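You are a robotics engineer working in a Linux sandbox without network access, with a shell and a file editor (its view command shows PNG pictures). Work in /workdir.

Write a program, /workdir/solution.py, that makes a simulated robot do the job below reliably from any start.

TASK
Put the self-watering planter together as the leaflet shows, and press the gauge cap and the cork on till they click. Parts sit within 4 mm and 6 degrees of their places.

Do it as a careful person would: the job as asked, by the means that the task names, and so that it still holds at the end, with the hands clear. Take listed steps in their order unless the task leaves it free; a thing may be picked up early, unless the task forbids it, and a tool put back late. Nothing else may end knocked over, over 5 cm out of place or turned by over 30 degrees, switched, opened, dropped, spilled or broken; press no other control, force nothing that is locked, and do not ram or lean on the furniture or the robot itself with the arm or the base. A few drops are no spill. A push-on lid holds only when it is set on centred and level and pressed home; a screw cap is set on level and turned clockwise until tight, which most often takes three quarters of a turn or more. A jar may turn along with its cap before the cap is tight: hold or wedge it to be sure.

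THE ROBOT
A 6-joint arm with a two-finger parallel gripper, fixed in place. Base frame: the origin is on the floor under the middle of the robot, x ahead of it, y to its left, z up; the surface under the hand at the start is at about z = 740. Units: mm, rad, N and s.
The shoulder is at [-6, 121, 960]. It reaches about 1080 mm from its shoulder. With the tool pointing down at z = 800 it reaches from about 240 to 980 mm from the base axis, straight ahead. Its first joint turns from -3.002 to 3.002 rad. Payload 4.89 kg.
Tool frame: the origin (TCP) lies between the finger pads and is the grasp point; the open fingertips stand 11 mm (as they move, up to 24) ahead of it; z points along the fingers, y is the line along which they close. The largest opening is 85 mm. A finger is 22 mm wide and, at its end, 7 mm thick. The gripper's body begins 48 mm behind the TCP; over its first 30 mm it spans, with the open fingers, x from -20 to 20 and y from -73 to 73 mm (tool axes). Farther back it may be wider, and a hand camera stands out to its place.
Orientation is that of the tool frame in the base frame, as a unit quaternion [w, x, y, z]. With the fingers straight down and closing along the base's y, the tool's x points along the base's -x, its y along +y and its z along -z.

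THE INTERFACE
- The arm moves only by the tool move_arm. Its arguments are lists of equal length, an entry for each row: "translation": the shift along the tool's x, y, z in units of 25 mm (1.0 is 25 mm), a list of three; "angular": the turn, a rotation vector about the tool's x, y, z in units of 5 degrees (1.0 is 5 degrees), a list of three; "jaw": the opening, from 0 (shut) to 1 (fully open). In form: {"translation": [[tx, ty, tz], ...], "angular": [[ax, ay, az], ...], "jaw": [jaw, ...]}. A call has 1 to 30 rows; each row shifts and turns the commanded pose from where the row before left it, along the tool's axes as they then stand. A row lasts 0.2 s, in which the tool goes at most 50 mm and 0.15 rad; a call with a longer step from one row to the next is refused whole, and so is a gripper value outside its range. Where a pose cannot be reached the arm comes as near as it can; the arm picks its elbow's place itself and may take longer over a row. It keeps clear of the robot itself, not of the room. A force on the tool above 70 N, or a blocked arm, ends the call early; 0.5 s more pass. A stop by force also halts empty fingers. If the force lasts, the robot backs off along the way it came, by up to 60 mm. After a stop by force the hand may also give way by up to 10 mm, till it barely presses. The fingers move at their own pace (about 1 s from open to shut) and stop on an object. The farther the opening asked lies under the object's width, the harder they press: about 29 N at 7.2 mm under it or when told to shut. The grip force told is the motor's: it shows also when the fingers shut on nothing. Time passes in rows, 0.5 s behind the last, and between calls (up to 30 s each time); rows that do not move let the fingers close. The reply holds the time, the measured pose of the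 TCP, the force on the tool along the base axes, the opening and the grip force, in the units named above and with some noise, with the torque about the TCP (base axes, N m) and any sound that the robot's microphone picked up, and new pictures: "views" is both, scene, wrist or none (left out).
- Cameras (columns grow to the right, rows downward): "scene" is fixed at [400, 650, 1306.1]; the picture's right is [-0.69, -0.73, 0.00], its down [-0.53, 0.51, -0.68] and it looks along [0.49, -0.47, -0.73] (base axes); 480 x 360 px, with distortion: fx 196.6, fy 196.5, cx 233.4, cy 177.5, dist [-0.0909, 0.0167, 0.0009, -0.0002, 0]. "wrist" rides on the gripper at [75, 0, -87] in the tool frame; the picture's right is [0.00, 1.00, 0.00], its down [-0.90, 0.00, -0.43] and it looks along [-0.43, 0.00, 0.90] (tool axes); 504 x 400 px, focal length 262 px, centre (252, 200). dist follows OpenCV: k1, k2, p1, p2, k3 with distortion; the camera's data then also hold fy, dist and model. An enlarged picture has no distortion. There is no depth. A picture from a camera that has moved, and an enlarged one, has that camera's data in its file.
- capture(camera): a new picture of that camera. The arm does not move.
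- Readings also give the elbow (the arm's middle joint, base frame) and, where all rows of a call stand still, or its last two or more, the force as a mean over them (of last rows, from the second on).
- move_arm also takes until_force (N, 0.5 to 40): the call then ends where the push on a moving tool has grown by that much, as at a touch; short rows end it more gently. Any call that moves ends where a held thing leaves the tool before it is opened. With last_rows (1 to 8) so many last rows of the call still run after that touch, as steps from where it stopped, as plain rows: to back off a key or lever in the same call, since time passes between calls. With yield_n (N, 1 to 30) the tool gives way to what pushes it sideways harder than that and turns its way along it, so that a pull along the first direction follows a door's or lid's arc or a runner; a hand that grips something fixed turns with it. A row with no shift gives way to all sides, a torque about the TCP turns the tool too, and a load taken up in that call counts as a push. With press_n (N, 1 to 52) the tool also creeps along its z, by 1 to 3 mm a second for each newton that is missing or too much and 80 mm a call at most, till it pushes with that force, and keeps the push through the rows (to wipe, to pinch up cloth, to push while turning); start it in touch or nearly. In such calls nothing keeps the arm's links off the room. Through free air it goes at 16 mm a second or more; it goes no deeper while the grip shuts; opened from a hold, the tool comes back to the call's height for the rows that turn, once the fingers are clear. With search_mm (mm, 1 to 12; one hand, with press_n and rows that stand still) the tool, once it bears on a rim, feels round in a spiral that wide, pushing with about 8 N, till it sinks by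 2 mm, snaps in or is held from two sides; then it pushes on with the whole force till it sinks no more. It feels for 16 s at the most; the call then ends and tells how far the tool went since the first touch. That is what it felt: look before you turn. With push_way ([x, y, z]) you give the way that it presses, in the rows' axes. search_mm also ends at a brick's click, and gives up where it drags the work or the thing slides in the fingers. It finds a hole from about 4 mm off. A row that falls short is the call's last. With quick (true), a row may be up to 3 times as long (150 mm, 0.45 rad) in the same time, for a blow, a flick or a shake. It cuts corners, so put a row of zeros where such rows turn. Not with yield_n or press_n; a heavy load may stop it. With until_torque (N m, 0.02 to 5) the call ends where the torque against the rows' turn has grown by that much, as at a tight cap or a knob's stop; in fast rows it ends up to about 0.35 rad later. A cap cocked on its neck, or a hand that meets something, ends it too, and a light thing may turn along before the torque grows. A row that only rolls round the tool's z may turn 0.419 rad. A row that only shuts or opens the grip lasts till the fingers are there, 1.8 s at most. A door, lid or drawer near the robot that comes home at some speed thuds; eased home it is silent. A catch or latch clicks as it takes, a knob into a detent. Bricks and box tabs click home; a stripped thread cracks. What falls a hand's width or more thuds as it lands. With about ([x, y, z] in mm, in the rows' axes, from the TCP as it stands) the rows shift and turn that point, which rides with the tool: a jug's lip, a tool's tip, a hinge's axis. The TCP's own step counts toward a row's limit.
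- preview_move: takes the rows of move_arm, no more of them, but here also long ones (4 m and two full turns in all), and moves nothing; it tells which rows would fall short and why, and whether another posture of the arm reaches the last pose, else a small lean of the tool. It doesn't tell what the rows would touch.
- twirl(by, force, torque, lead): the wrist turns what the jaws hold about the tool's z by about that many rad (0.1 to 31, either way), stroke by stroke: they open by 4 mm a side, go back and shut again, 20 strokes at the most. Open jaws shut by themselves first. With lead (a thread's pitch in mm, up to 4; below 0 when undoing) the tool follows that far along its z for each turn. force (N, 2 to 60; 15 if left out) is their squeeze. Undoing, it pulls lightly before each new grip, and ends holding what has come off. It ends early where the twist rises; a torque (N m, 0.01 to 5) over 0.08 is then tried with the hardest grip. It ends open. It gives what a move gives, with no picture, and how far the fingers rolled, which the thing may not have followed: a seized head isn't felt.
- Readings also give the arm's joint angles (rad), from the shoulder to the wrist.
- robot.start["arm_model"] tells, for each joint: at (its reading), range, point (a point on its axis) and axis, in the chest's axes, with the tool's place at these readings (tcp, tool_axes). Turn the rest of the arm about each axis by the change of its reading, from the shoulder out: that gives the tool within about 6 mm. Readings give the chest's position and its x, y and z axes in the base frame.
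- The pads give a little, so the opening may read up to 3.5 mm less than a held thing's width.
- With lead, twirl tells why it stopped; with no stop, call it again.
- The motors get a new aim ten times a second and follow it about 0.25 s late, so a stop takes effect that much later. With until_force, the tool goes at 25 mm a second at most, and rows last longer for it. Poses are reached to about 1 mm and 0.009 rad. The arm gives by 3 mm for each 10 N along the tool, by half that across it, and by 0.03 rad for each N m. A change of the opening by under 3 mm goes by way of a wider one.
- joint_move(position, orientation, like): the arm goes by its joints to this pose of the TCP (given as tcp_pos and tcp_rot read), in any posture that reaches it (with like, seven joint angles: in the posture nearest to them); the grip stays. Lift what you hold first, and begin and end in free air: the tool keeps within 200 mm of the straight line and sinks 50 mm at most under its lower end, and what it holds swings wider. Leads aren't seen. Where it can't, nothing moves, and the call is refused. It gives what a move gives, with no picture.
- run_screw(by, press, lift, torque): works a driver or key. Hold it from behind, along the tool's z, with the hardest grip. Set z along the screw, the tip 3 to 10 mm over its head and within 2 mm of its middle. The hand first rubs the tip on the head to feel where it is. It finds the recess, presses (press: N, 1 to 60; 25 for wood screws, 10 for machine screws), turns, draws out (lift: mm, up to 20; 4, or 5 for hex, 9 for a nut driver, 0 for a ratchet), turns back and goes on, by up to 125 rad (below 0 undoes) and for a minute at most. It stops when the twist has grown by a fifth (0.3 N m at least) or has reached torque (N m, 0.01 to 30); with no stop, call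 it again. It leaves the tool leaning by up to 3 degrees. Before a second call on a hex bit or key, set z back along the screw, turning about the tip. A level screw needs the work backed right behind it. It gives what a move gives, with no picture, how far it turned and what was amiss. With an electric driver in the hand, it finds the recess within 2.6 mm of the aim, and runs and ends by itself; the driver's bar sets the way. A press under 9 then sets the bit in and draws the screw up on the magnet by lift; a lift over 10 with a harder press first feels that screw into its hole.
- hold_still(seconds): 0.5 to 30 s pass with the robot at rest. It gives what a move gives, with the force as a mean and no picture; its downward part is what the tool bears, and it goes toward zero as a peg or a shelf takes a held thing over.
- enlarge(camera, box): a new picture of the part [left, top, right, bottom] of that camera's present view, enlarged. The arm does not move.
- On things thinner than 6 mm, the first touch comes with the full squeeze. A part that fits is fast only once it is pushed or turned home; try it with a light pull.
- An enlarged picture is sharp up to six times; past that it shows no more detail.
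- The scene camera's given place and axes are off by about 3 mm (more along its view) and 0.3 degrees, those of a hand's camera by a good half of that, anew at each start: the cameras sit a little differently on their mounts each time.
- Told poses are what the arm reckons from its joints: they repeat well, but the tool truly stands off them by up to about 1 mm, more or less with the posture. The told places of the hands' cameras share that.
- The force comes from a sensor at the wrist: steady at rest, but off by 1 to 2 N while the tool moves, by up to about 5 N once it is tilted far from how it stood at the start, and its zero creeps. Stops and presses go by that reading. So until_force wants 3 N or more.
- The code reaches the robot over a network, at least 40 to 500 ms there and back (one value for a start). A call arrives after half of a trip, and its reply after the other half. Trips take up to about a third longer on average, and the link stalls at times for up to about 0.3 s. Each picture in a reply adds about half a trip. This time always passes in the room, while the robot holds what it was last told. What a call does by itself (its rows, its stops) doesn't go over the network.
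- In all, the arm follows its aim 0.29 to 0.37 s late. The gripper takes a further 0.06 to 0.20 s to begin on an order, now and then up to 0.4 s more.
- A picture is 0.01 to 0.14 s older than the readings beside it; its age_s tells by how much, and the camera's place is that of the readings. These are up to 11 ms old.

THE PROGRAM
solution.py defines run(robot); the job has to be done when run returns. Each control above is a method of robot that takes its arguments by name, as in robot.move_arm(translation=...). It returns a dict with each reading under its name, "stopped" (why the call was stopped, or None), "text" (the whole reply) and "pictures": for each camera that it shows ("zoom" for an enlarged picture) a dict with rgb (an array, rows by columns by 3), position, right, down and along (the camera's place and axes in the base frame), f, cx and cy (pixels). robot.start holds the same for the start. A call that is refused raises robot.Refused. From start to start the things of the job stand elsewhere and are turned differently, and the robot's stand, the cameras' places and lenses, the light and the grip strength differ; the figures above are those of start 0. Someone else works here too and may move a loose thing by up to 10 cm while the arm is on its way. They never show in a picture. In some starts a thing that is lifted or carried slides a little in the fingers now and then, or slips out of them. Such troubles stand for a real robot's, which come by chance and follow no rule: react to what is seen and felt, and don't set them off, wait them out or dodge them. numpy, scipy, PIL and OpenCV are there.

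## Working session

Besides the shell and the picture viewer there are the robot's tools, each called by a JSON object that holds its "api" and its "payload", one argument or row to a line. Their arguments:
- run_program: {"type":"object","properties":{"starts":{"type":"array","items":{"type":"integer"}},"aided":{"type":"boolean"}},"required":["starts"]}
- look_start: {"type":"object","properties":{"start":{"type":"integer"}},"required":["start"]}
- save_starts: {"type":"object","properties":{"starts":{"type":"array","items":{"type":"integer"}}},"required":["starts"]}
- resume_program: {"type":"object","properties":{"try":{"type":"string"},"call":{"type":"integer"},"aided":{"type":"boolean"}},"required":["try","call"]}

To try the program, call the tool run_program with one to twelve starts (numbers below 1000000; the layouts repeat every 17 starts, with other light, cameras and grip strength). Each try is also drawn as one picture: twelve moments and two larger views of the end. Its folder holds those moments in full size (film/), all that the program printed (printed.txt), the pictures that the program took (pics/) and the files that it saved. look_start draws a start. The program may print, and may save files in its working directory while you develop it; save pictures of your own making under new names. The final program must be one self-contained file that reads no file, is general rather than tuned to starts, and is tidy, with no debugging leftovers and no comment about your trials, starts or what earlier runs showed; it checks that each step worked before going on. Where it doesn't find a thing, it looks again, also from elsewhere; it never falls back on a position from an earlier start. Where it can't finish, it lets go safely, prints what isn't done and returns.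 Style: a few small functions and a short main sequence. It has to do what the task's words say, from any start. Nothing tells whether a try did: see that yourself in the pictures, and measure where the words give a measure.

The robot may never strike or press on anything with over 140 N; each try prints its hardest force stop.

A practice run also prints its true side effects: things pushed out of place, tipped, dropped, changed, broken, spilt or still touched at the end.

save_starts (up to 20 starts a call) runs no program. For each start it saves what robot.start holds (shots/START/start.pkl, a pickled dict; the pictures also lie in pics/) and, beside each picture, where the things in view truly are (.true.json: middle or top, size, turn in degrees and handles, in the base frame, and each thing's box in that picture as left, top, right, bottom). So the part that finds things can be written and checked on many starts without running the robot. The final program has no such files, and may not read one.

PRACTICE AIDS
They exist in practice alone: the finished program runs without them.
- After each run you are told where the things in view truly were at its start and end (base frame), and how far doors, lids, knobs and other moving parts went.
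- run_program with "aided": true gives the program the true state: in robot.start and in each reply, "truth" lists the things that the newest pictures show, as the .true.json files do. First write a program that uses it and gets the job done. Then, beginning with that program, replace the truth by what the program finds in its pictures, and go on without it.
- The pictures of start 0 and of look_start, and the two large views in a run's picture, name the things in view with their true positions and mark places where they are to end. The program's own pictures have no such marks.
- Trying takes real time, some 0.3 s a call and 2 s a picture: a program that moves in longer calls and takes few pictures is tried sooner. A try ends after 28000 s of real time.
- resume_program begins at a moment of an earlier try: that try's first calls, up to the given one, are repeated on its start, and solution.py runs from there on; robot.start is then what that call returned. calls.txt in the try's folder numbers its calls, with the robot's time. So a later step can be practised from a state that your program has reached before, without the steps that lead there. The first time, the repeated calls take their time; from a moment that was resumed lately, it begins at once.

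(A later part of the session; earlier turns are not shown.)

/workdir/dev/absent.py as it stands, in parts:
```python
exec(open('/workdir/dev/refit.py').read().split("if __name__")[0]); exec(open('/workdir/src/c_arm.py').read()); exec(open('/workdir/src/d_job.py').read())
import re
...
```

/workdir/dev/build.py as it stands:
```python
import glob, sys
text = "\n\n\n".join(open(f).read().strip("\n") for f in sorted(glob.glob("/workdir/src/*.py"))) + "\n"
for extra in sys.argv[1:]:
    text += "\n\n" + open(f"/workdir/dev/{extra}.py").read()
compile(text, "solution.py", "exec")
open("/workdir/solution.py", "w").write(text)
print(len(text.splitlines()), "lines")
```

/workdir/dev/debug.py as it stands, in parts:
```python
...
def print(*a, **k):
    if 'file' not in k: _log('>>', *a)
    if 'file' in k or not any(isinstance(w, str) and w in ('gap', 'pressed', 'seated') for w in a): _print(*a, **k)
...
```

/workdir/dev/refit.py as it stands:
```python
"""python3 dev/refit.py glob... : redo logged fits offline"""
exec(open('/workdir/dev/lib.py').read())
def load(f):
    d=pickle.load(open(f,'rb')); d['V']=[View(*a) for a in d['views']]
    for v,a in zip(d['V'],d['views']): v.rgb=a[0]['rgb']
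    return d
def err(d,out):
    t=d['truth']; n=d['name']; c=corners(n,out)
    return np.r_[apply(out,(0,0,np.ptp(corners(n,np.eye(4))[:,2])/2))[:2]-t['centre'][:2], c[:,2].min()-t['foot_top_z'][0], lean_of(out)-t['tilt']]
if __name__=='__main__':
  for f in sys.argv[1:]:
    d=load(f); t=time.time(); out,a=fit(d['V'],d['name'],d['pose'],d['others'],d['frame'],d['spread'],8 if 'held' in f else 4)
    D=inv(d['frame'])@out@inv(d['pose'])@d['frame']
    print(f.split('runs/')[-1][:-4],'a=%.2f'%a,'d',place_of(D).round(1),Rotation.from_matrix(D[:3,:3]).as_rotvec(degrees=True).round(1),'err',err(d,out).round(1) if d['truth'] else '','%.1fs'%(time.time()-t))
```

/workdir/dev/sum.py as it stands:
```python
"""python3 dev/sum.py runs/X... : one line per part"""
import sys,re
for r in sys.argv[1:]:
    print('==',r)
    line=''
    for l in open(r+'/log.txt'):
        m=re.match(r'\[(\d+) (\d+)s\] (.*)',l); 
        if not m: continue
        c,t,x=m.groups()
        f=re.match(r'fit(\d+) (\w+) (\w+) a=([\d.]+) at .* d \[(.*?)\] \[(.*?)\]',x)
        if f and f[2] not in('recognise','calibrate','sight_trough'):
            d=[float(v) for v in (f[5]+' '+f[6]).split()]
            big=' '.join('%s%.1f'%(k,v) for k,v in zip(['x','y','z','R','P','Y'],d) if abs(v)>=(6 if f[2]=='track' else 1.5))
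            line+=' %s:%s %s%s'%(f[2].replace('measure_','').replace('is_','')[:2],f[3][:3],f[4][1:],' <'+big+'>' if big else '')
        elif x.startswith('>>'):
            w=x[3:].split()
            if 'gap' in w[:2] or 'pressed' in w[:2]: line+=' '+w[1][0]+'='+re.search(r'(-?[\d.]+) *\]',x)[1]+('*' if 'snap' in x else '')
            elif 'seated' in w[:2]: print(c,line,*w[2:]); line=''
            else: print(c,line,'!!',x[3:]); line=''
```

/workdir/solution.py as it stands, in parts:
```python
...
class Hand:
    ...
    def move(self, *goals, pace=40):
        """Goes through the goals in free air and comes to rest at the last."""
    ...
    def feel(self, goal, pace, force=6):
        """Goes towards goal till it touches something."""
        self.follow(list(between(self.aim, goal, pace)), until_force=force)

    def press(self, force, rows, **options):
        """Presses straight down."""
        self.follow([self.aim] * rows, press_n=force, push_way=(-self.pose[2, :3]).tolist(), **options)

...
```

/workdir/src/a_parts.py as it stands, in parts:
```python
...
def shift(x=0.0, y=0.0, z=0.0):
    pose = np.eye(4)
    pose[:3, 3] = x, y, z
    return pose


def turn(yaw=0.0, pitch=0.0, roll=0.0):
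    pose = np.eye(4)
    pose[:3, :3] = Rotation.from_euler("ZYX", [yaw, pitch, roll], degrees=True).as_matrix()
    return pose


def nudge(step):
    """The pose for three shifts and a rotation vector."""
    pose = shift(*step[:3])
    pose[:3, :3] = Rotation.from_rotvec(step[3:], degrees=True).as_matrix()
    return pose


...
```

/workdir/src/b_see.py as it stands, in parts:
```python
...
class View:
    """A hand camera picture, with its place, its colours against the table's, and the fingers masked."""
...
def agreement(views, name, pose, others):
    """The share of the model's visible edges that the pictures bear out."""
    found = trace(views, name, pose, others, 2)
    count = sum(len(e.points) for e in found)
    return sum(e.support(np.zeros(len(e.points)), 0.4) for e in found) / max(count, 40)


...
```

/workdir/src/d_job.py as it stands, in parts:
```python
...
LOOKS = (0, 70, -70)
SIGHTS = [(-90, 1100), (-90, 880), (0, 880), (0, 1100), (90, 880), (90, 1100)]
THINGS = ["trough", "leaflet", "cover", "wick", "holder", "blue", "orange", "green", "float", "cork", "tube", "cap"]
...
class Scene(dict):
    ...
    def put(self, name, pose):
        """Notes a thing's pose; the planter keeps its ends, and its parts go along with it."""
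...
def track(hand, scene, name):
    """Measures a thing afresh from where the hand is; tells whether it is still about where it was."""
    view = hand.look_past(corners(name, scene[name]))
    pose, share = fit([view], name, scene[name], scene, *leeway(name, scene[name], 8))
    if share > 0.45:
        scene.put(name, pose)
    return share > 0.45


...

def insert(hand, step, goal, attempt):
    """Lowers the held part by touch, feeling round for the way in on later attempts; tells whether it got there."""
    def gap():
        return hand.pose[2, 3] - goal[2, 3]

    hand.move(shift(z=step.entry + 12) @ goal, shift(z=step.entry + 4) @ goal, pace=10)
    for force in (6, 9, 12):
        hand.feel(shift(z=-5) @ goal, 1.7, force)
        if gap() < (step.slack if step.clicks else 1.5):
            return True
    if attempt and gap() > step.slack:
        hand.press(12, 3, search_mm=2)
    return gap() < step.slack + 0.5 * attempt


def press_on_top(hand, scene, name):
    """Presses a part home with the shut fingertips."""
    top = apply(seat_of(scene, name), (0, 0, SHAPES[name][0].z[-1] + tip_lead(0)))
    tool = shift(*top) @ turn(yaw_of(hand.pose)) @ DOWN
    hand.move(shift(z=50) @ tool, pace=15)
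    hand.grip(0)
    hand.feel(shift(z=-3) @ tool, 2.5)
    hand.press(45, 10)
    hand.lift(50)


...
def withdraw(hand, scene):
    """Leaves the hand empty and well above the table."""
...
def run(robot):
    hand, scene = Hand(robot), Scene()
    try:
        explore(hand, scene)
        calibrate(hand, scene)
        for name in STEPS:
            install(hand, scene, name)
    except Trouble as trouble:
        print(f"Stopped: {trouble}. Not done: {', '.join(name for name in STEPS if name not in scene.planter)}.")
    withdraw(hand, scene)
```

```bash
cd /workdir && cat > dev/cradle.py <<'EOF'
exec(open('/workdir/dev/refit.py').read().split("if __name__")[0])
import re
for r in sorted(glob.glob('/workdir/runs/02[789]_*')):
    l=[x for x in open(r+'/log.txt') if ' mount ' in x][0]; a=[np.array(x.split(),float) for x in re.findall(r'\[([-\d. e]+)\]',l)]; yaw=float(l.split()[-1])
    mount=nudge([*a[0],*a[1]]); pose=shift(*a[2])@turn(yaw); out=[]
    for f in sorted(glob.glob(r+'/f*sight_trough*.pkl')):
        x=pickle.load(open(f,'rb'))['views'][0]; v=View(*x[:3],mount)
        out.append('%.2f/%.2f'%(agreement([v],'cradle',pose,{}),agreement([v],'cradle',pose@turn(180),{})))
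    print(r[-11:],*out)
EOF
OMP_NUM_THREADS=1 python3 dev/cradle.py; grep -h -B3 "left the tool" runs/0[123]*/log.txt | grep -E "truth .*->" | grep -E "> \[[-0-9., ]*, 7[4-9][0-9].0\]" | cut -c1-120
```

```text
027_start22 0.55/0.37 0.61/0.36 0.49/0.31 0.58/0.37 0.58/0.36 0.48/0.30
028_start23 0.53/0.28 0.70/0.35 0.50/0.28 0.58/0.32 0.47/0.31 0.52/0.31
028_start25 0.55/0.38 0.67/0.39 0.50/0.31 0.56/0.34 0.63/0.43 0.56/0.36
028_start27 0.42/0.28 0.61/0.35 0.50/0.30 0.46/0.28 0.52/0.33 0.41/0.27
028_start28 0.63/0.43 0.66/0.37 0.53/0.30 0.60/0.37 0.60/0.37 0.60/0.33
028_start32 0.59/0.41 0.67/0.31 0.50/0.30 0.54/0.37 0.59/0.36 0.57/0.32
028_start33 0.66/0.38 0.65/0.31 0.58/0.35 0.51/0.34 0.51/0.36 0.61/0.36
029_start35 0.54/0.31 0.65/0.36 0.52/0.28 0.55/0.33 0.59/0.37 0.57/0.34
029_start37 0.55/0.36 0.63/0.34 0.47/0.30 0.50/0.31 0.57/0.34 0.50/0.29
029_start40 0.55/0.40 0.66/0.35 0.44/0.25 0.53/0.32 0.54/0.41 0.50/0.35
[40 102s]    truth cover [455.0, 297.0, 808.0] -> [458.0, 302.0, 758.0] -108.0 0 [740.0, 776.0]
[71 181s]    truth orange [643.0, -128.0, 824.0] -> [634.0, -81.0, 767.0] 51.0 79 [727.0, 808.0]
[91 234s]    truth blue [694.0, -90.0, 789.0] -> [685.0, -85.0, 793.0] -93.0 16 [734.0, 851.0]
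[33 88s]    truth green [839.0, -56.0, 845.0] -> [791.0, -13.0, 770.0] 45.0 79 [721.0, 819.0]
[175 362s]    truth cap [588.0, 435.0, 815.0] -> [460.0, 470.0, 756.0] 54.0 90 [734.0, 777.0]
[131 339s]    truth tube [738.0, -127.0, 838.0] -> [734.0, -61.0, 788.0] -4.0 0 [740.0, 836.0]
[30 81s]    truth wick [707.0, 653.0, 759.0] -> [701.0, 653.0, 758.0] -18.0 0 [740.0, 777.0]
[214 532s]    truth tube [552.0, 55.0, 847.0] -> [570.0, 5.0, 753.0] 3.0 87 [732.0, 775.0]
[91 226s]    truth green [715.0, -50.0, 845.0] -> [638.0, -135.0, 770.0] 135.0 79 [726.0, 814.0]
[91 226s]    truth holder [800.0, -32.0, 758.0] -> [803.0, -32.0, 758.0] -100.0 0 [740.0, 776.0]
[303 756s]    truth float [928.0, -111.0, 747.0] -> [928.0, -111.0, 797.0] 149.0 90 [788.0, 806.0]
[304 758s]    truth float [928.0, -111.0, 797.0] -> [921.0, -102.0, 747.0] -34.0 90 [738.0, 755.0]
[80 225s]    truth wick [450.0, 626.0, 806.0] -> [642.0, 226.0, 755.0] -93.0 90 [740.0, 770.0]
[80 225s]    truth blue [610.0, 207.0, 789.0] -> [559.0, 200.0, 769.0] 76.0 79 [721.0, 817.0]
[276 682s]    truth cap [574.0, 508.0, 816.0] -> [557.0, 521.0, 756.0] -133.0 90 [734.0, 777.0]
[398 1037s]    truth cork [744.0, 575.0, 804.0] -> [704.0, 621.0, 754.0] -89.0 180 [740.0, 769.0]
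```

```bash
cd /workdir && python3 - <<'EOF'
p='src/d_job.py'; s=open(p).read()
s=s.replace("SIGHTS = [(-90, 1100), (-90, 880), (0, 880), (0, 1100), (90, 880), (90, 1100)]","SIGHTS = [(90, 1100), (90, 880), (0, 880), (0, 1100), (-90, 1100), (-90, 880)]")
s=s.replace('''    if share > 0.45:
        scene.put(name, pose)
    return share > 0.45
''','''    if share > 0.4:
        scene.put(name, pose)
    return share > 0.4
''')
old=s[s.index('def insert('):s.index('def press_on_top(')]
s=s.replace(old,'''def insert(hand, step, goal, attempt):
    """Lowers the held part by touch, feeling round for the way in on later attempts; tells whether it got there."""
    def within(gap):
        return hand.clicked or hand.pose[2, 3] - goal[2, 3] < gap

    hand.move(shift(z=step.entry + 12) @ goal, shift(z=step.entry + 4) @ goal, pace=10)
    for force in (6, 9, 12):
        hand.feel(shift(z=-5) @ goal, 1.7, force)
        if within(step.slack if step.clicks else 1.5):
            return True
    if attempt and not within(step.slack):
        hand.press(12, 3, search_mm=2)
    return within(step.slack + 0.5 * attempt)


''')
s=s.replace('''not in scene.planter)}.")
    withdraw(hand, scene)''','''not in scene.planter)}.")
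    finally:
        withdraw(hand, scene)''')
open(p,'w').write(s)
EOF
python3 dev/build.py; awk 'length>120{print FILENAME": "FNR": "length}' solution.py; python3 - <<'EOF'
import ast,collections,re
src=open('/workdir/solution.py').read(); t=ast.parse(src)
defs=set()
for n in ast.walk(t):
    if isinstance(n,(ast.FunctionDef,ast.ClassDef)): defs.add(n.name)
    if isinstance(n,ast.Name) and isinstance(n.ctx,ast.Store): defs.add(n.id)
    if isinstance(n,ast.Attribute) and isinstance(n.ctx,ast.Store): defs.add(n.attr)
    if isinstance(n,ast.alias): defs.add(n.asname or n.name)
    if isinstance(n,ast.arg): defs.add(n.arg)
used={n.id for n in ast.walk(t) if isinstance(n,ast.Name) and isinstance(n.ctx,ast.Load)}|{n.attr for n in ast.walk(t) if isinstance(n,ast.Attribute) and isinstance(n.ctx,ast.Load)}
print('unused',defs-used)
print(sorted(((f.end_lineno-f.lineno+1,f.name) for f in ast.walk(t) if isinstance(f,ast.FunctionDef)),reverse=True)[:8])
EOF
sed -n '/^@dataclass/,$p' src/d_job.py | sed -n 1,140p
```

```text
1202 lines
unused {'run', '_', '__post_init__'}
[(22, 'take'), (22, 'locate'), (21, 'put_in'), (21, 'install'), (21, '__init__'), (19, 'follow'), (16, 'visible_edges'), (16, 'matches')]
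@dataclass
class Step:
    """How a part goes onto its base, and how it is held."""
    base: str
    seat: tuple             # x and z of the part's place, in the base's frame
    entry: float            # the part first meets its base this far above its place
    width: float            # the opening with the part held
    height: float           # of the fingertips above the part's underside
    holds: tuple = tuple((0, side) for side in range(0, 360, 15))  # where along it, and from which side
    aside: tuple = (0, 0)   # in the tool frame: from there the camera sees past the part to its base
    slack: float = 8        # once it is this near its place, it is properly in
    clicks: bool = False


STEPS = {
    "wick": Step("trough", (-40, 7), 68, 30, 28, ((-10, 0), (10, 180), (-30, 0), (30, 180)), (0, 90), 1.5),
    "cover": Step("trough", (0, 69), 6, 21, 6, ((-6, 90), (-6, 270)), (-70, 0), 1.5),
    "green": Step("cover", (-108, -24), 42, 56.4, 46),
    "orange": Step("cover", (-40, -24), 42, 56.4, 44),
    "blue": Step("cover", (28, -24), 42, 56.4, 44),
    "tube": Step("cover", (128, -52), 70, 30.4, 72),
    "float": Step("tube", (0, 4), 92, 12.5, 97),
    "cap": Step("tube", (0, 88), 8, 30.4, 20, slack=5, clicks=True),
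    "cork": Step("cover", (83, 22), 14, 31.4, 15.5, clicks=True),
}
# where a fallen part can be pinched: height, thickness, and the turn that makes it a pinch from top to bottom
PINCHES = {"tube": [(78, 30.4, 0), (50, 21.5, 0), (18, 21.5, 0)], "float": [(103, 12.5, 0), (16, 13.5, 0)],
           "cap": [(26, 30.4, 0), (41, 30.4, 0), (10, 30.4, 0), (25.5, 50.5, 90), (25.5, 50.5, -90)],
           "cork": [(21.5, 31.4, 0), (14.5, 28.5, 90), (14.5, 28.5, -90)],
           "wick": [(18.5, 30, 0), (18.5, 36, 90), (18.5, 36, -90)],
           **dict.fromkeys(("green", "orange", "blue"), [(50, 56.4, 0), (20, 45.5, 0)])}
SPARES = (20, 14, 8)  # how much wider than a part the fingers come down on it, as the room allows


@dataclass
class Grip:
    """A part's pose in the tool frame, and the opening with it held."""
    held: np.ndarray
    width: float


def seat_of(scene, name):
    step = STEPS[name]
    return scene[step.base] @ shift(x=step.seat[0], z=step.seat[1])


def pinching(pinch, width):
    """The tool's pose that closes its fingertips on the origin of that frame, from its z and along its y."""
    return pinch @ DOWN @ shift(z=6 - tip_lead(width))


def upright_grips(name, pose):
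    """Grips for a part that stands; the plainest come first."""
    step = STEPS[name]
    holds = sorted(step.holds, key=lambda hold: (abs(hold[0]), abs(wrap(yaw_of(pose) + hold[1] - 45))))
    for tilt, (spot, side) in product((0, -8, 8, -16, 16, -24, 24, -32, 32), holds):
        height = step.height + 6 * np.cos(np.radians(tilt)) + 11 * np.sin(np.radians(abs(tilt)))
        yield Grip(inv(pinching(shift(x=spot, z=height) @ turn(side, tilt), step.width)), step.width)


def leaning(name, held, lean):
    """The part at that lean, turned about its axis so that the fingers that hold it point down the most."""
    spin = np.degrees(np.arctan2(held[2, 1], held[2, 0]))
    return turn(pitch=lean) @ turn(-spin if is_round(name) else 180 * round(spin / 180))


def turning_grips(name, pose, lean):
    """Grips for a fallen part that is to be set down at that lean; those that tilt the hand least come first."""
    options = []
    for rank, (height, width, roll) in enumerate(PINCHES[name] if lean else PINCHES[name][:1]):
        points = hand_points(width + 3)
        for side, tilt in product([0] if roll else range(0, 360, 15), range(-180, 180, 9)):
            tool = pose @ pinching(shift(z=height) @ turn(side, 0, roll) @ turn(pitch=tilt), width)
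            if lean_of(tool) < 105 or (slant := abs(tool[2, 1])) > (0.55 if lean else 0.3):
                continue
            rise = max(TABLE + 3 - apply(tool, points[points[:, 2] > 0])[:, 2].min(), 0)
            held = inv(shift(z=rise) @ tool) @ pose
            steepest = 180 - min(lean_of(tool), lean_of(leaning(name, held, lean) @ inv(held)))
            if steepest < 75 and rise * slant < 2 and not solid(SHAPES[name], apply(inv(held), points), -0.5).any():
                options.append((steepest + 60 * slant + 5 * rank, Grip(held, width)))
    return [grip for _, grip in sorted(options, key=lambda option: option[0])]


def room_at(tool, points, things, rise):
    """The least clearance on the way down to a pose."""
    return min(clearance(shift(z=z) @ tool, points, things) for z in np.linspace(0, rise, 4))


def placing(scene, name, held):
    """The tool's pose that brings a part, held like this, to its place; and the room there."""
    step, seat = STEPS[name], seat_of(scene, name)
    spins = range(0, 360, 90) if is_round(name) else (0, 180) if name == "wick" else (0,)
    tools = [seat @ turn(spin - is_round(name) * yaw_of(inv(held))) @ inv(held) for spin in spins]
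    tools.sort(key=lambda tool: abs(wrap(yaw_of(tool) - yaw_of(seat) - 180)))
    things, points = scene.without(name, "trough", "cover", "wick", step.base), hand_points(step.width + 7)
    return roomiest(tools, lambda tool: room_at(tool, points, things, step.entry + 30), 4)


def free_spot(scene, name, near):
    """A place on the table, near that point and in easy reach, with room for the part and the hand."""
    spots = box_points(((400, scene.table[:, 1].min() + 300, TABLE + 30), (800, 700, TABLE + 30)), 25)
    spots = spots[np.abs(np.hypot(spots[:, 0], spots[:, 1]) - 660) < 120]
    rooms = [[cv2.pointPolygonTest(scene.table, (x, y), True) for x, y, _ in spots]]
    rooms += [distance(other, pose, spots) for other, pose in scene.without(name).items()]
    lack = np.maximum(corners(name, np.eye(4))[:, 0].max() + 110 - np.min(rooms, axis=0), 0)
    x, y, _ = spots[np.argmin(10 * lack + np.linalg.norm(spots - near, axis=1))]
    return shift(x, y, TABLE)


def parking(scene, name, grip, spot, lean):
    """The tool's pose that sets a part, gripped like this, down on that spot at that lean; and the room there."""
    rest = resting(name, leaning(name, grip.held, lean))
    tools = [spot @ turn(spin) @ rest @ inv(grip.held) for spin in range(0, 360, 30)]
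    # a part that lies with its top towards the robot is the easiest to stand up
    tools.sort(key=lambda tool: abs(posture(tool)[1]) + (tool @ grip.held)[:2, 2] @ spot[:2, 3])
    part = corners(name, grip.held @ inv(rest) @ shift(z=2) @ rest)
    points = np.vstack([hand_points(grip.width + SPARES[0]), part])
    return roomiest(tools, lambda tool: room_at(tool, points, scene.without(name), 60), 20)


def room_to_take(scene, name, grip, spare):
    return room_at(scene[name] @ inv(grip.held), hand_points(grip.width + spare), scene.without(name), 75)


def choose_grip(scene, name, grips, destination):
    """The grip that leaves room both where the part is and where it is going, or None."""
    def room(grip):
        gap = room_to_take(scene, name, grip, SPARES[-1])
        return min(gap, 3.5 * destination(grip)[1]) if gap > -2 else gap

    grip, gap = roomiest(grips, room, 14)
    return grip if gap > -2 else None


# ---------------------------------------------------------------- handling a part

def take(hand, scene, name, grip):
    """Grips a part and lifts it."""
    if grip is None:
        del scene[name]
```

```bash
cd /workdir && cat > dev/offset.py <<'EOF'
# practice only: aims 2.5 mm off on the first two attempts
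_ins = insert
def insert(hand, step, goal, attempt):
    off = {'wick': (0, 2.5), 'cover': (2.5, 0), 'tube': (2.5, 1), 'float': (2, 2), 'cap': (2, 1), 'cork': (2.5, 1), 'blue': (3, 2)}.get(hand.part, (0, 0))
    return _ins(hand, step, shift(*off) @ goal if attempt < 2 else goal, attempt)
EOF
python3 dev/build.py debug offset
```

```text
1291 lines
```

{"api": "run_program", "payload": {
  "starts": [38,48],
  "aided": true
}}

```text
start 38: the program ran to its end; ended at 473 s after 235 calls; force stops 0; side effects: none; picture: runs/031_start38/film.png
truly, at the start (base frame, mm): clay wick middle [648.0, 525.0, 758.0], turned 28.0 degrees; bamboo cover middle [437.0, 188.0, 758.0], turned -62.0 degrees; green potted succulent middle [639.0, 4.0, 795.0], turned -128.0 degrees; orange potted succulent middle [630.0, -142.0, 782.0], turned -71.0 degrees; blue potted succulent middle [721.0, -112.0, 789.0], turned 76.0 degrees; gauge tube middle [760.0, 327.0, 788.0], turned -149.0 degrees; red float middle [765.0, 16.0, 803.0], turned -89.0 degrees; gauge cap middle [766.0, 420.0, 765.0], turned -9.0 degrees; filler cork middle [455.0, 553.0, 755.0], turned 100.0 degrees; gauge holder middle [765.0, 48.0, 758.0], turned -89.0 degrees
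truly, at the end (base frame, mm): bamboo cover middle [671.0, 251.0, 827.0], turned -90.0 degrees; green potted succulent middle [670.0, 360.0, 840.0], turned -84.0 degrees; orange potted succulent middle [671.0, 290.0, 827.0], turned -27.0 degrees; blue potted succulent middle [672.0, 223.0, 834.0], turned 121.0 degrees; gauge tube middle [671.0, 123.0, 805.0], turned -89.0 degrees; red float middle [671.0, 123.0, 818.0], turned -44.0 degrees; gauge cap middle [671.0, 123.0, 871.0], turned 81.0 degrees; filler cork middle [671.0, 168.0, 846.0], turned 145.0 degrees; ceramic trough middle [670.0, 250.0, 777.0], turned -90.0 degrees; gauge holder middle [765.0, 48.0, 758.0], turned -89.0 degrees; planter leaflet middle [938.0, 266.0, 873.0], turned -95.0 degrees

start 48: the program ran to its end; ended at 632 s after 291 calls; force stops 0; side effects: none; picture: runs/031_start48/film.png
truly, at the start (base frame, mm): clay wick middle [612.0, 626.0, 758.0], turned 6.0 degrees; bamboo cover middle [630.0, 195.0, 758.0], turned -73.0 degrees; green potted succulent middle [782.0, -40.0, 795.0], turned 122.0 degrees; orange potted succulent middle [547.0, -49.0, 782.0], turned 28.0 degrees; blue potted succulent middle [723.0, -136.0, 789.0], turned -24.0 degrees; gauge tube middle [916.0, 0.0, 788.0], turned 166.0 degrees; red float middle [1005.0, 4.0, 803.0], turned -85.0 degrees; gauge cap middle [696.0, 524.0, 765.0], turned 74.0 degrees; filler cork middle [689.0, 458.0, 755.0], turned 104.0 degrees
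truly, at the end (base frame, mm): bamboo cover middle [820.0, 199.0, 827.0], turned -90.0 degrees; green potted succulent middle [821.0, 307.0, 840.0], turned 167.0 degrees; orange potted succulent middle [821.0, 239.0, 827.0], turned 77.0 degrees; blue potted succulent middle [821.0, 172.0, 834.0], turned 20.0 degrees; gauge tube middle [821.0, 71.0, 805.0], turned -134.0 degrees; red float middle [821.0, 71.0, 818.0], turned -14.0 degrees; gauge cap middle [821.0, 71.0, 871.0], turned 114.0 degrees; filler cork middle [820.0, 116.0, 846.0], turned 150.0 degrees; ceramic trough middle [820.0, 199.0, 777.0], turned -90.0 degrees; gauge holder middle [1003.0, 35.0, 758.0], turned -85.0 degrees; planter leaflet middle [1070.0, 361.0, 873.0], turned -97.0 degrees
wick: the fingers missed it
cover: it slipped out of the fingers
```

```bash
cd /workdir && python3 dev/sum.py runs/031_start38 runs/031_start48 2>&1 | head -120
```

```text
== runs/031_start38
44  tr:wic .96 tr:tro .86 he:wic .90 g=0.1 se:wic .72 <y1.8>
75  tr:cov .79 tr:tro .87 he:cov .77 g=2.6 tr:tro .84 he:cov .74 <P-4.0> g=-0.2 se:cov .78
95  tr:gre .76 tr:cov .75 he:gre .72 <z-3.5> g=4.3 se:gre .79
113  tr:ora .78 tr:cov .72 he:ora .78 <z1.6> g=-0.1 se:ora .77
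134  tr:blu .75 tr:cov .70 he:blu .81 g=-0.5 se:blu .76
165  tr:tub .80 tr:cov .72 he:tub .80 g=66.9 tr:cov .73 he:tub .80 g=0.7 se:tub .81
184  tr:flo .81 tr:cov .76 he:flo .74 g=0. se:flo .77
213  tr:cap .68 tr:cov .76 he:cap .73 g=8.1 tr:cov .75 he:cap .72 g=1.7 se:cap .74 snap
234  tr:cor .81 tr:cov .75 he:cor .80 g=4.7 se:cor .91 snap
== runs/031_start48
30  tr:wic .92 !! wick: the fingers missed it
45  !! located wick [682. 560. 764.] lean 0 truth [680.0, 560.0, 758.0] 0
67  tr:wic .81 tr:tro .82 he:wic .75 <z4.4 P-5.2> g=-3.7 se:wic .68
73  tr:cov .76 !! cover: it slipped out of the fingers
88  !! located cover [635. 185. 753.] lean 0 truth [631.0, 196.0, 758.0] 0
118  tr:cov .74 tr:tro .78 he:cov .74 g=5.8 tr:tro .79 he:cov .75 <P-1.5> g=-0.9 se:cov .76
136  tr:gre .74 tr:cov .73 he:gre .77 g=0.2 se:gre .81
157  tr:ora .83 tr:cov .70 he:ora .79 g=-0.1 se:ora .81
177  tr:blu .77 tr:cov .72 he:blu .78 g=-0.1 se:blu .85 <x1.6>
207  tr:tub .81 tr:cov .71 he:tub .80 g=67.6 tr:cov .74 he:tub .80 g=0. se:tub .74
226  tr:flo .83 tr:cov .62 he:flo .77 g=0.2 se:flo .71
266  tr:cap .64 tr:cov .76 he:cap .68 g=8. tr:cov .75 he:cap .71 g=8. tr:cov .73 he:cap .67 g=1.7 se:cap .74 snap
290  tr:cor .80 tr:cov .69 he:cor .74 g=4.2 se:cor .92 snap
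```

```bash
cd /workdir && python3 dev/build.py && wc -l solution.py && cat solution.py | sed -n 1,420p
```

```text
1202 lines
1202 solution.py
"""Puts the self-watering planter together in the leaflet's order.

Each part is found in the hand camera's pictures by its colour and outline, gripped,
measured again in the fingers, lowered into its place by touch and checked there.
Lengths are in mm, angles in degrees, poses are 4 x 4 matrices in the base frame.
"""
from contextlib import suppress
from dataclasses import dataclass
from itertools import combinations, islice, product

import cv2
import numpy as np
from scipy.optimize import least_squares
from scipy.spatial.transform import Rotation

TABLE = 740.0


class Trouble(Exception):
    """A step did not work out."""


class Blocked(Trouble):
    """The arm met something where it expected free air."""


# ---------------------------------------------------------------- poses

def shift(x=0.0, y=0.0, z=0.0):
    pose = np.eye(4)
    pose[:3, 3] = x, y, z
    return pose


def turn(yaw=0.0, pitch=0.0, roll=0.0):
    pose = np.eye(4)
    pose[:3, :3] = Rotation.from_euler("ZYX", [yaw, pitch, roll], degrees=True).as_matrix()
    return pose


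def nudge(step):
    """The pose for three shifts and a rotation vector."""
    pose = shift(*step[:3])
    pose[:3, :3] = Rotation.from_rotvec(step[3:], degrees=True).as_matrix()
    return pose


def step_of(pose):
    return np.hstack([pose[:3, 3], Rotation.from_matrix(pose[:3, :3]).as_rotvec(degrees=True)])


def place_of(pose):
    return pose[:3, 3]


def yaw_of(pose):
    return np.degrees(np.arctan2(-pose[0, 1], pose[1, 1]))


def lean_of(pose):
    return np.degrees(np.arccos(np.clip(pose[2, 2], -1, 1)))


def apply(pose, points):
    return np.asarray(points, float) @ pose[:3, :3].T + pose[:3, 3]


def wrap(angle):
    return (angle + 180) % 360 - 180


inv = np.linalg.inv


# ---------------------------------------------------------------- the parts' shapes

@dataclass
class Lathe:
    """A profile of (radius, height) pairs, swept round a point or round a core rectangle."""
    profile: list
    core: tuple = (0, 0)
    x: float = 0
    hollow: bool = False
    sharp: bool = True    # its edges are where the profile says
    tinted: bool = True   # it has the colour that the part is known by

    def __post_init__(self):
        self.r, self.z = np.array(self.profile, float).T

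    def radius_of(self, points):
        dx = np.abs(points[..., 0] - self.x) - self.core[0]
        dy = np.abs(points[..., 1]) - self.core[1]
        return np.hypot(np.maximum(dx, 0), np.maximum(dy, 0))

    def contains(self, points, grow):
        z = points[..., 2]
        within = self.radius_of(points) < np.interp(z, self.z, self.r) + (-grow if self.hollow else grow)
        return within & (z > self.z[0] - grow) & (z < self.z[-1] + grow)

    def distance(self, points):
        """From the cylinder or box that encloses it."""
        side = self.radius_of(points) - self.r.max()
        end = np.maximum(points[..., 2] - self.z[-1], self.z[0] - points[..., 2])
        return np.minimum(np.maximum(side, end), 0) + np.hypot(np.maximum(side, 0), np.maximum(end, 0))

    def track(self):
        """Points round the core, and the outward direction at each."""
        hx, hy = self.core
        if not hx:
            angle = np.linspace(0, 2 * np.pi, int(np.clip(4 * self.r.max(), 24, 64)), endpoint=False)
            out = np.stack([np.cos(angle), np.sin(angle), 0 * angle], 1)
            return 0 * out + [self.x, 0, 0], out
        rows = [(self.x + x, s * hy, 0, 0, s, 0) for s in (1, -1) for x in np.linspace(-hx, hx, 40)]
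        rows += [(self.x + s * hx, y, 0, s, 0, 0) for s in (1, -1) for y in np.linspace(-hy, hy, 16)]
        return np.hsplit(np.array(rows, float), 2)

    def faces(self):
        """The outward (radial, upward) normals of the underside, each wall and the top."""
        walls = np.stack([np.diff(self.z), -np.diff(self.r)], 1) * (-1 if self.hollow else 1)
        return np.vstack([[0, -1], walls / np.linalg.norm(walls, axis=1)[:, None], [0, 1]])

    def rims(self, eye):
        """Points and tangents of the level edges that stand out when seen from eye."""
        base, out = self.track()
        faces = self.faces()
        for r, z, pair in zip(self.r, self.z, zip(faces, faces[1:])):
            points = base + r * out + [0, 0, z]
            ray = eye - points
            lower, upper = (n[0] * (ray * out).sum(1) + n[1] * ray[:, 2] > 0 for n in pair)
            crease = pair[0] @ pair[1] < 0.9 and min(abs(pair[0][1]), abs(pair[1][1])) < 0.3
            shows = (lower | upper) if crease else (lower != upper)
            yield points[shows], np.cross([0, 0, 1], out[shows])

    def flanks(self, eye):
        """Points and tangents of the walls' outlines as seen from eye."""
        centres = {(self.x + a * self.core[0], b * self.core[1]) for a in (1, -1) for b in (1, -1)}
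        for (x, y), ((r0, z0), (r1, z1)) in product(centres, zip(self.profile, self.profile[1:])):
            away, bearing = np.hypot(eye[0] - x, eye[1] - y), np.arctan2(eye[1] - y, eye[0] - x)
            if z1 - z0 < 5 or abs(cosine := (r0 + (r1 - r0) * (eye[2] - z0) / (z1 - z0)) / (away + 1e-6)) > 0.9:
                continue
            for angle in bearing + np.arccos(cosine) * np.array([1, -1]):
                ends = np.array([[x + r * np.cos(angle), y + r * np.sin(angle), z] for r, z in ((r0, z0), (r1, z1))])
                if self.radius_of(ends[0]) > r0 - 0.01:
                    points = np.linspace(*ends, int((z1 - z0) / 2) + 2)[1:-1]
                    yield points, 0 * points + (ends[1] - ends[0]) / (z1 - z0)


def bore(profile, **where):
    return Lathe(profile, hollow=True, **where)


def pot(height):
    return [Lathe([(20.5, 0), (24, 42), (28.5, 42), (28.5, 57), (27.6, 58)]),
            bore([(25.5, 54), (25.5, 58)]),
            Lathe([(8, 58.5), (20, 68), (17, height - 12), (5, height)], sharp=False, tinted=False)]


SHAPES = {
    "trough": [Lathe([(12, 0), (12, 74), (11, 75)], core=(143, 33)),
               bore([(6, 7), (6, 73.5), (7.5, 75)], core=(143, 33))],
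    "cradle": [Lathe([(5.5, 7), (5.5, 12)], core=(95, 15), x=-40), bore([(1.5, 7), (1.5, 12)], core=(95, 15), x=-40)],
    "leaflet": [Lathe([(1, -3), (1, 0)], core=(209, 147.5))],
    "cover": [Lathe([(11, 8), (12, 9), (12, 17), (11, 18)], core=(143, 33)),
              Lathe([(5, 0), (5, 8)], core=(143, 33), sharp=False),
              Lathe([(17, 18), (17, 36)], x=83), bore([(12, 0), (12, 35), (13, 36)], x=83),
              *(bore([(25.5, 0), (25.5, 16.5), (27, 18)], x=x) for x in (-108, -40, 28)),
              bore([(11.5, 0), (11.5, 16.5), (13, 18)], x=128)],
    "wick": [Lathe([(2, 1), (2, 35), (0.2, 37)], core=(93, 13))],
    "holder": [Lathe([(4, 0), (4, 35), (3, 36)], core=(56, 20.5)),
               bore([(8, 6), (8, 35), (9, 36)], x=32), bore([(12, 6), (12, 35), (13, 36)], x=-32)],
    "blue": pot(99), "orange": pot(83), "green": pot(110),
    "float": [Lathe([(6, 0), (7, 1), (7, 31), (2.8, 34)], tinted=False),
              Lathe([(2.8, 34), (2.8, 83), (6.5, 87), (6.5, 110.5), (5.9, 112.4), (5, 113.9), (5, 114)])],
    "cork": [Lathe([(10.5, 0), (11.8, 3), (11.8, 13), (16, 13), (16, 26), (15.4, 27.9), (14.5, 29)])],
    "tube": [Lathe([(10, 0), (11, 1), (11, 70), (15.5, 70), (15.5, 88), (11, 88), (11, 96)]),
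             bore([(8.5, 4), (8.5, 96)])],
    "cap": [Lathe([(15.5, 0), (15.5, 46), (12, 51)]), bore([(11.4, 0), (11.4, 46)])],
}
CLEAR = ("cap",)


def is_round(name):
    return not SHAPES[name][0].core[0]


def solid(lathes, points, grow):
    """Which points, given in the shape's frame, lie in its material."""
    inside = np.zeros(points.shape[:-1], bool)
    for lathe in lathes:
        within = lathe.contains(points, grow)
        inside = inside & ~within if lathe.hollow else inside | within
    return inside


def distance(name, pose, points):
    local = apply(inv(pose), points)
    return np.min([lathe.distance(local) for lathe in SHAPES[name] if not lathe.hollow], axis=0)


def corners(name, pose):
    """Points that span the part."""
    spans = [(lathe.track(), r, z) for lathe in SHAPES[name] if not lathe.hollow for r, z in lathe.profile]
    return apply(pose, np.vstack([(base + r * out + [0, 0, z])[::3] for (base, out), r, z in spans]))


def resting(name, attitude):
    """The pose of the part, turned like that, on a level surface through the origin."""
    return shift(z=-corners(name, attitude)[:, 2].min()) @ attitude


# ---------------------------------------------------------------- the hand's shape

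def tip_lead(width):
    """How far the fingertips stand ahead of the TCP."""
    return np.interp(width, [0, 30, 56, 70, 85], [24, 23, 19.5, 16, 11])


def finger_boxes(width):
    """The fingers and the palm, as (low corner, high corner) in the tool frame."""
    tip, pad = tip_lead(width), width / 2
    knuckle = np.interp(width, [0, 30, 85], [63, 69, 74])
    side = [((-11, pad, tip - 8), (11, pad + 8, tip)),
            ((-11, pad, tip - 40), (11, pad + 14, tip - 8)),
            ((-15, pad, tip - 58), (15, pad + 31, tip - 40)),
            ((-20, pad, -75), (20, (pad + 31 + knuckle) / 2, max(tip - 58, -48))),
            ((-20, 0, -105), (20, knuckle, -58))]
    mirrored = [((a[0], -b[1], a[2]), (b[0], -a[1], b[2])) for a, b in side]
    return side + mirrored + [((-20, -40, -105), (20, 40, -54))]


BODY_BOXES = [((-40, -40, -200), (40, 40, -85)), ((-66, -16, -140), (-35, 16, -75)),
              ((40, -15, -130), (102, 15, -70))]


def box_points(box, spacing):
    axes = [np.linspace(a, b, int(np.ceil((b - a) / spacing)) + 1) for a, b in zip(*box)]
    return np.stack(np.meshgrid(*axes), -1).reshape(-1, 3)


# ---------------------------------------------------------------- pictures

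class View:
    """A hand camera picture, with its place, its colours against the table's, and the fingers masked."""

    def __init__(self, picture, tool, width, mount):
        self.told = shift(*picture["position"])
        axes = np.stack([picture["right"], picture["down"], picture["along"]], 1)
        self.told[:3, :3] = Rotation.from_matrix(axes).as_matrix()
        self.camera = self.told @ mount
        self.f, self.centre = picture["f"], np.array([picture["cx"], picture["cy"]]) - 0.5
        rgb = cv2.GaussianBlur(picture["rgb"].astype(np.float32), (0, 0), 0.7)
        self.size = np.array(rgb.shape[1::-1])
        self.tones, self.tints = rgb + 15, 2 * (rgb - rgb.mean(2, keepdims=True)) + 100
        self.free = np.ones(rgb.shape[:2], np.uint8)
        for box in finger_boxes(width):
            self.mask(self.free, apply(tool, box_points(np.add(box, [[-1], [1]]), 200)))
        red, green, blue = np.log(rgb + 4).transpose(2, 0, 1)
        colour = np.dstack([(red + green + blue) / 3, red - green, green - blue])
        grey = (np.hypot(colour[..., 1] - 0.03, colour[..., 2] - 0.12) < 0.15) & (self.free > 0)
        self.colour = colour - (np.median(colour[grey], 0) if grey.any() else 0)

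    def mask(self, image, points):
        hull = cv2.convexHull(np.clip(self.pixels(points), -9000, 9000).astype(np.int32))
        cv2.fillConvexPoly(image, hull, 0)
        cv2.polylines(image, [hull], True, 0, 3)

    def pixels(self, points, camera=None):
        local = apply(inv(self.camera if camera is None else camera), points)
        return self.centre + self.f * local[..., :2] / np.maximum(local[..., 2:], 5)

    def scale(self, pose):
        """Pixels per mm at that place."""
        return self.f / np.linalg.norm(place_of(pose) - place_of(self.camera))


def sample(image, pixels):
    return cv2.remap(image, pixels.astype(np.float32), None, cv2.INTER_LINEAR)


# ---------------------------------------------------------------- fitting a shape to the edges in a picture

def visible_edges(view, name, pose, others):
    """Points and tangents, in the part's frame, of the edges that the view should show."""
    eye = apply(inv(pose), place_of(view.camera))
    pieces = [piece for lathe in SHAPES[name] if lathe.sharp
              for piece in (*lathe.rims(eye), *lathe.flanks(eye))]
    points, tangents = (np.vstack(column) for column in zip(*pieces))
    world = apply(pose, points)
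    shown = sample(view.free, view.pixels(world)[None])[0] > 0
    rays = place_of(view.camera) - world
    steps = np.cumsum(np.linspace(1, 9, 28))[:, None, None]
    sight = world + steps * rays / np.linalg.norm(rays, axis=1)[:, None]
    for other, other_pose in {**others, name: pose}.items():
        if other not in CLEAR and distance(other, other_pose, sight[::4, ::4]).min() < 25:
            grow = -0.4 if other == name else 0.7
            shown &= ~solid(SHAPES[other], apply(inv(other_pose), sight), grow).any(0)
    return points[shown], tangents[shown]


class Edges:
    """How strong an edge the picture has across each model edge point, within reach mm of it."""

    def __init__(self, view, name, pose, others, reach):
        self.view = view
        points, tangents = visible_edges(view, name, pose, others)
        pixels = view.pixels(apply(pose, points))
        along = view.pixels(apply(pose, points + 0.2 * tangents)) - pixels
        along /= np.linalg.norm(along, axis=1)[:, None] + 1e-9
        self.points, self.pixels, self.normals = points, pixels, along[:, ::-1] * [1, -1]
        self.scale = view.scale(pose)
        self.half = int(min(reach * self.scale, 150)) + 3
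        self.strength = np.zeros((0, 2 * self.half + 1))
        if len(points):
            across = pixels[:, None] + self.normals[:, None] * np.arange(-self.half - 1, self.half + 2)[:, None]
            lanes = np.linspace(-1, 1, 5) * np.clip(0.7 * self.scale, 1, 4)
            image = view.tints if name == "wick" else view.tones
            tones = np.array([sample(image, across + lane * along[:, None]) for lane in lanes])
            slopes, level = tones[:, :, 2:] - tones[:, :, :-2], tones.mean(0)[:, 1:-1] + 1
            seen = cv2.erode(sample(view.free, across), np.ones((1, 5), np.uint8))[:, 1:-1]
            self.slope = np.linalg.norm(slopes.mean(0), axis=2)
            step, clutter = (((x / level) ** 2).sum(2) for x in (slopes.mean(0), slopes.std(0)))
            peaks = self.slope >= cv2.dilate(self.slope, np.ones((1, 3), np.uint8))
            self.strength = seen * peaks * step / (step + 3 * clutter + 0.05 ** 2)

    def offsets(self, pose):
        """How far, in pixels, the points lie across their edges at another pose."""
        moved = self.view.pixels(apply(pose, self.points)) - self.pixels
        return (moved * self.normals).sum(1)

    def support(self, offsets, slack):
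        """For rows of offsets: the summed strength of the edges that lie within about slack mm."""
        spread = self.strength.copy()
        width = max(slack * self.scale, 0.9)
        for k in range(1, min(int(2.5 * width) + 1, self.half)):
            faded = self.strength * np.exp(-0.5 * (k / width) ** 2)
            spread[:, k:] = np.maximum(spread[:, k:], faded[:, :-k])
            spread[:, :-k] = np.maximum(spread[:, :-k], faded[:, k:])
        columns = np.clip(np.rint(offsets).astype(int) + self.half, 0, 2 * self.half)
        return spread[np.arange(len(spread)), columns].sum(-1)

    def nearest(self, slack):
        """The offset of the nearest strong edge at each point, and a weight for it."""
        columns = np.arange(-self.half, self.half + 1)
        merit = self.strength * np.exp(-0.5 * (columns / max(slack * self.scale, 1.2)) ** 2)
        rows, best = np.arange(len(merit)), np.clip(merit.argmax(1), 1, 2 * self.half - 1)
        left, top, right = (self.slope[rows, best + k] for k in (-1, 0, 1))
        fraction = np.clip(0.5 * (right - left) / (2 * top - left - right + 1e-6), -0.5, 0.5)
        return columns[best] + fraction, np.sqrt(merit[rows, best])


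def trace(views, name, pose, others, reach):
    edges = [Edges(view, name, pose, others, reach) for view in views]
    return [e for e in edges if len(e.points) >= 8]


def matches(views, name, others, at, shares, scope):
    """Distinct trials within scope of the shares, those with the most edges under them first."""
    pose, points = at(shares), corners(name, np.eye(4))
    nearby = [at(shares + 0.05 * scope * axis) for axis in np.eye(6)]
    sway = np.array([np.linalg.norm(apply(p, points) - apply(pose, points), axis=1).max() / 0.05 for p in nearby])
    reach = np.linalg.norm(sway)
    trials = np.random.default_rng(0).uniform(-1, 1, (3000, 6)) * (sway > 1e-6)
    trials[0] = 0
    total = -0.01 * np.linalg.norm(trials, axis=1)
    for edges in trace(views, name, pose, others, 1.3 * reach):
        rates = np.array([edges.offsets(p) / 0.05 for p in nearby])
        total += edges.support(trials @ rates, 0.02 * np.sum(sway > 0.1 * reach) * reach)
    while True:
        best = trials[total.argmax()]
        yield shares + scope * best
        total[np.linalg.norm((trials - best) * sway, axis=1) < 0.3 * reach] = -1


def polish(views, name, others, at, shares):
    """Least squares on the nearest edges; what they leave open stays as expected."""
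    for slack in (0.7, 0.4, 0.3):
        found = [(e, *e.nearest(slack)) for e in trace(views, name, at(shares), others, 2)]

        def misfit(values):
            pose = at(values)
            gaps = [w * (e.offsets(pose) - offset) / max(0.12 * e.scale, 0.4) for e, offset, w in found]
            return np.concatenate(gaps + [5 * values])

        shares = least_squares(misfit, shares, loss="soft_l1", ftol=1e-4).x
    return shares


def agreement(views, name, pose, others):
    """The share of the model's visible edges that the pictures bear out."""
    found = trace(views, name, pose, others, 2)
    count = sum(len(e.points) for e in found)
    return sum(e.support(np.zeros(len(e.points)), 0.4) for e in found) / max(count, 40)


def fit(views, name, pose, others, frame, spread, tries=4):
    """The best pose within about the spread (three shifts and three turns in frame), and its agreement."""
    def at(shares):
        return frame @ nudge(shares * spread) @ inv(frame) @ pose

    results = []
    for shares in islice(matches(views, name, others, at, np.zeros(6), 1), tries):
        for scope in (0.35, 0.12):
            shares = next(matches(views, name, others, at, shares, scope))
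        shares = polish(views, name, others, at, shares)
        share = agreement(views, name, at(shares), others)
        results.append((share - 0.02 * np.linalg.norm(shares), at(shares), share))
    return max(results, key=lambda result: result[0])[1:]


# ---------------------------------------------------------------- searching the table

# hue, its tolerance and the saturation of each coloured part, against the table's grey
COLOURS = {"wick": (36, 14, 0.5), "orange": (40, 18, 0.4), "cover": (60, 16, 0.3), "holder": (54, 18, 0.25),
           "cork": (24, 22, 0.22), "float": (4, 16, 0.5), "green": (140, 35, 0.18),
           "blue": (-118, 28, 0.22), "cap": (-152, 30, 0.1)}
# where along its axis a part is sliced to recognise it
MARKS = {"trough": [73], "leaflet": [0], "cover": [16], "wick": [34], "holder": [34], "blue": [54], "orange": [54],
         "green": [54], "float": [98], "cork": [25], "tube": [5, 30, 55, 78], "cap": [10, 47]}
LEAFLET = turn(roll=62) @ shift(y=148.5, z=3)
CELL = 2.0
```

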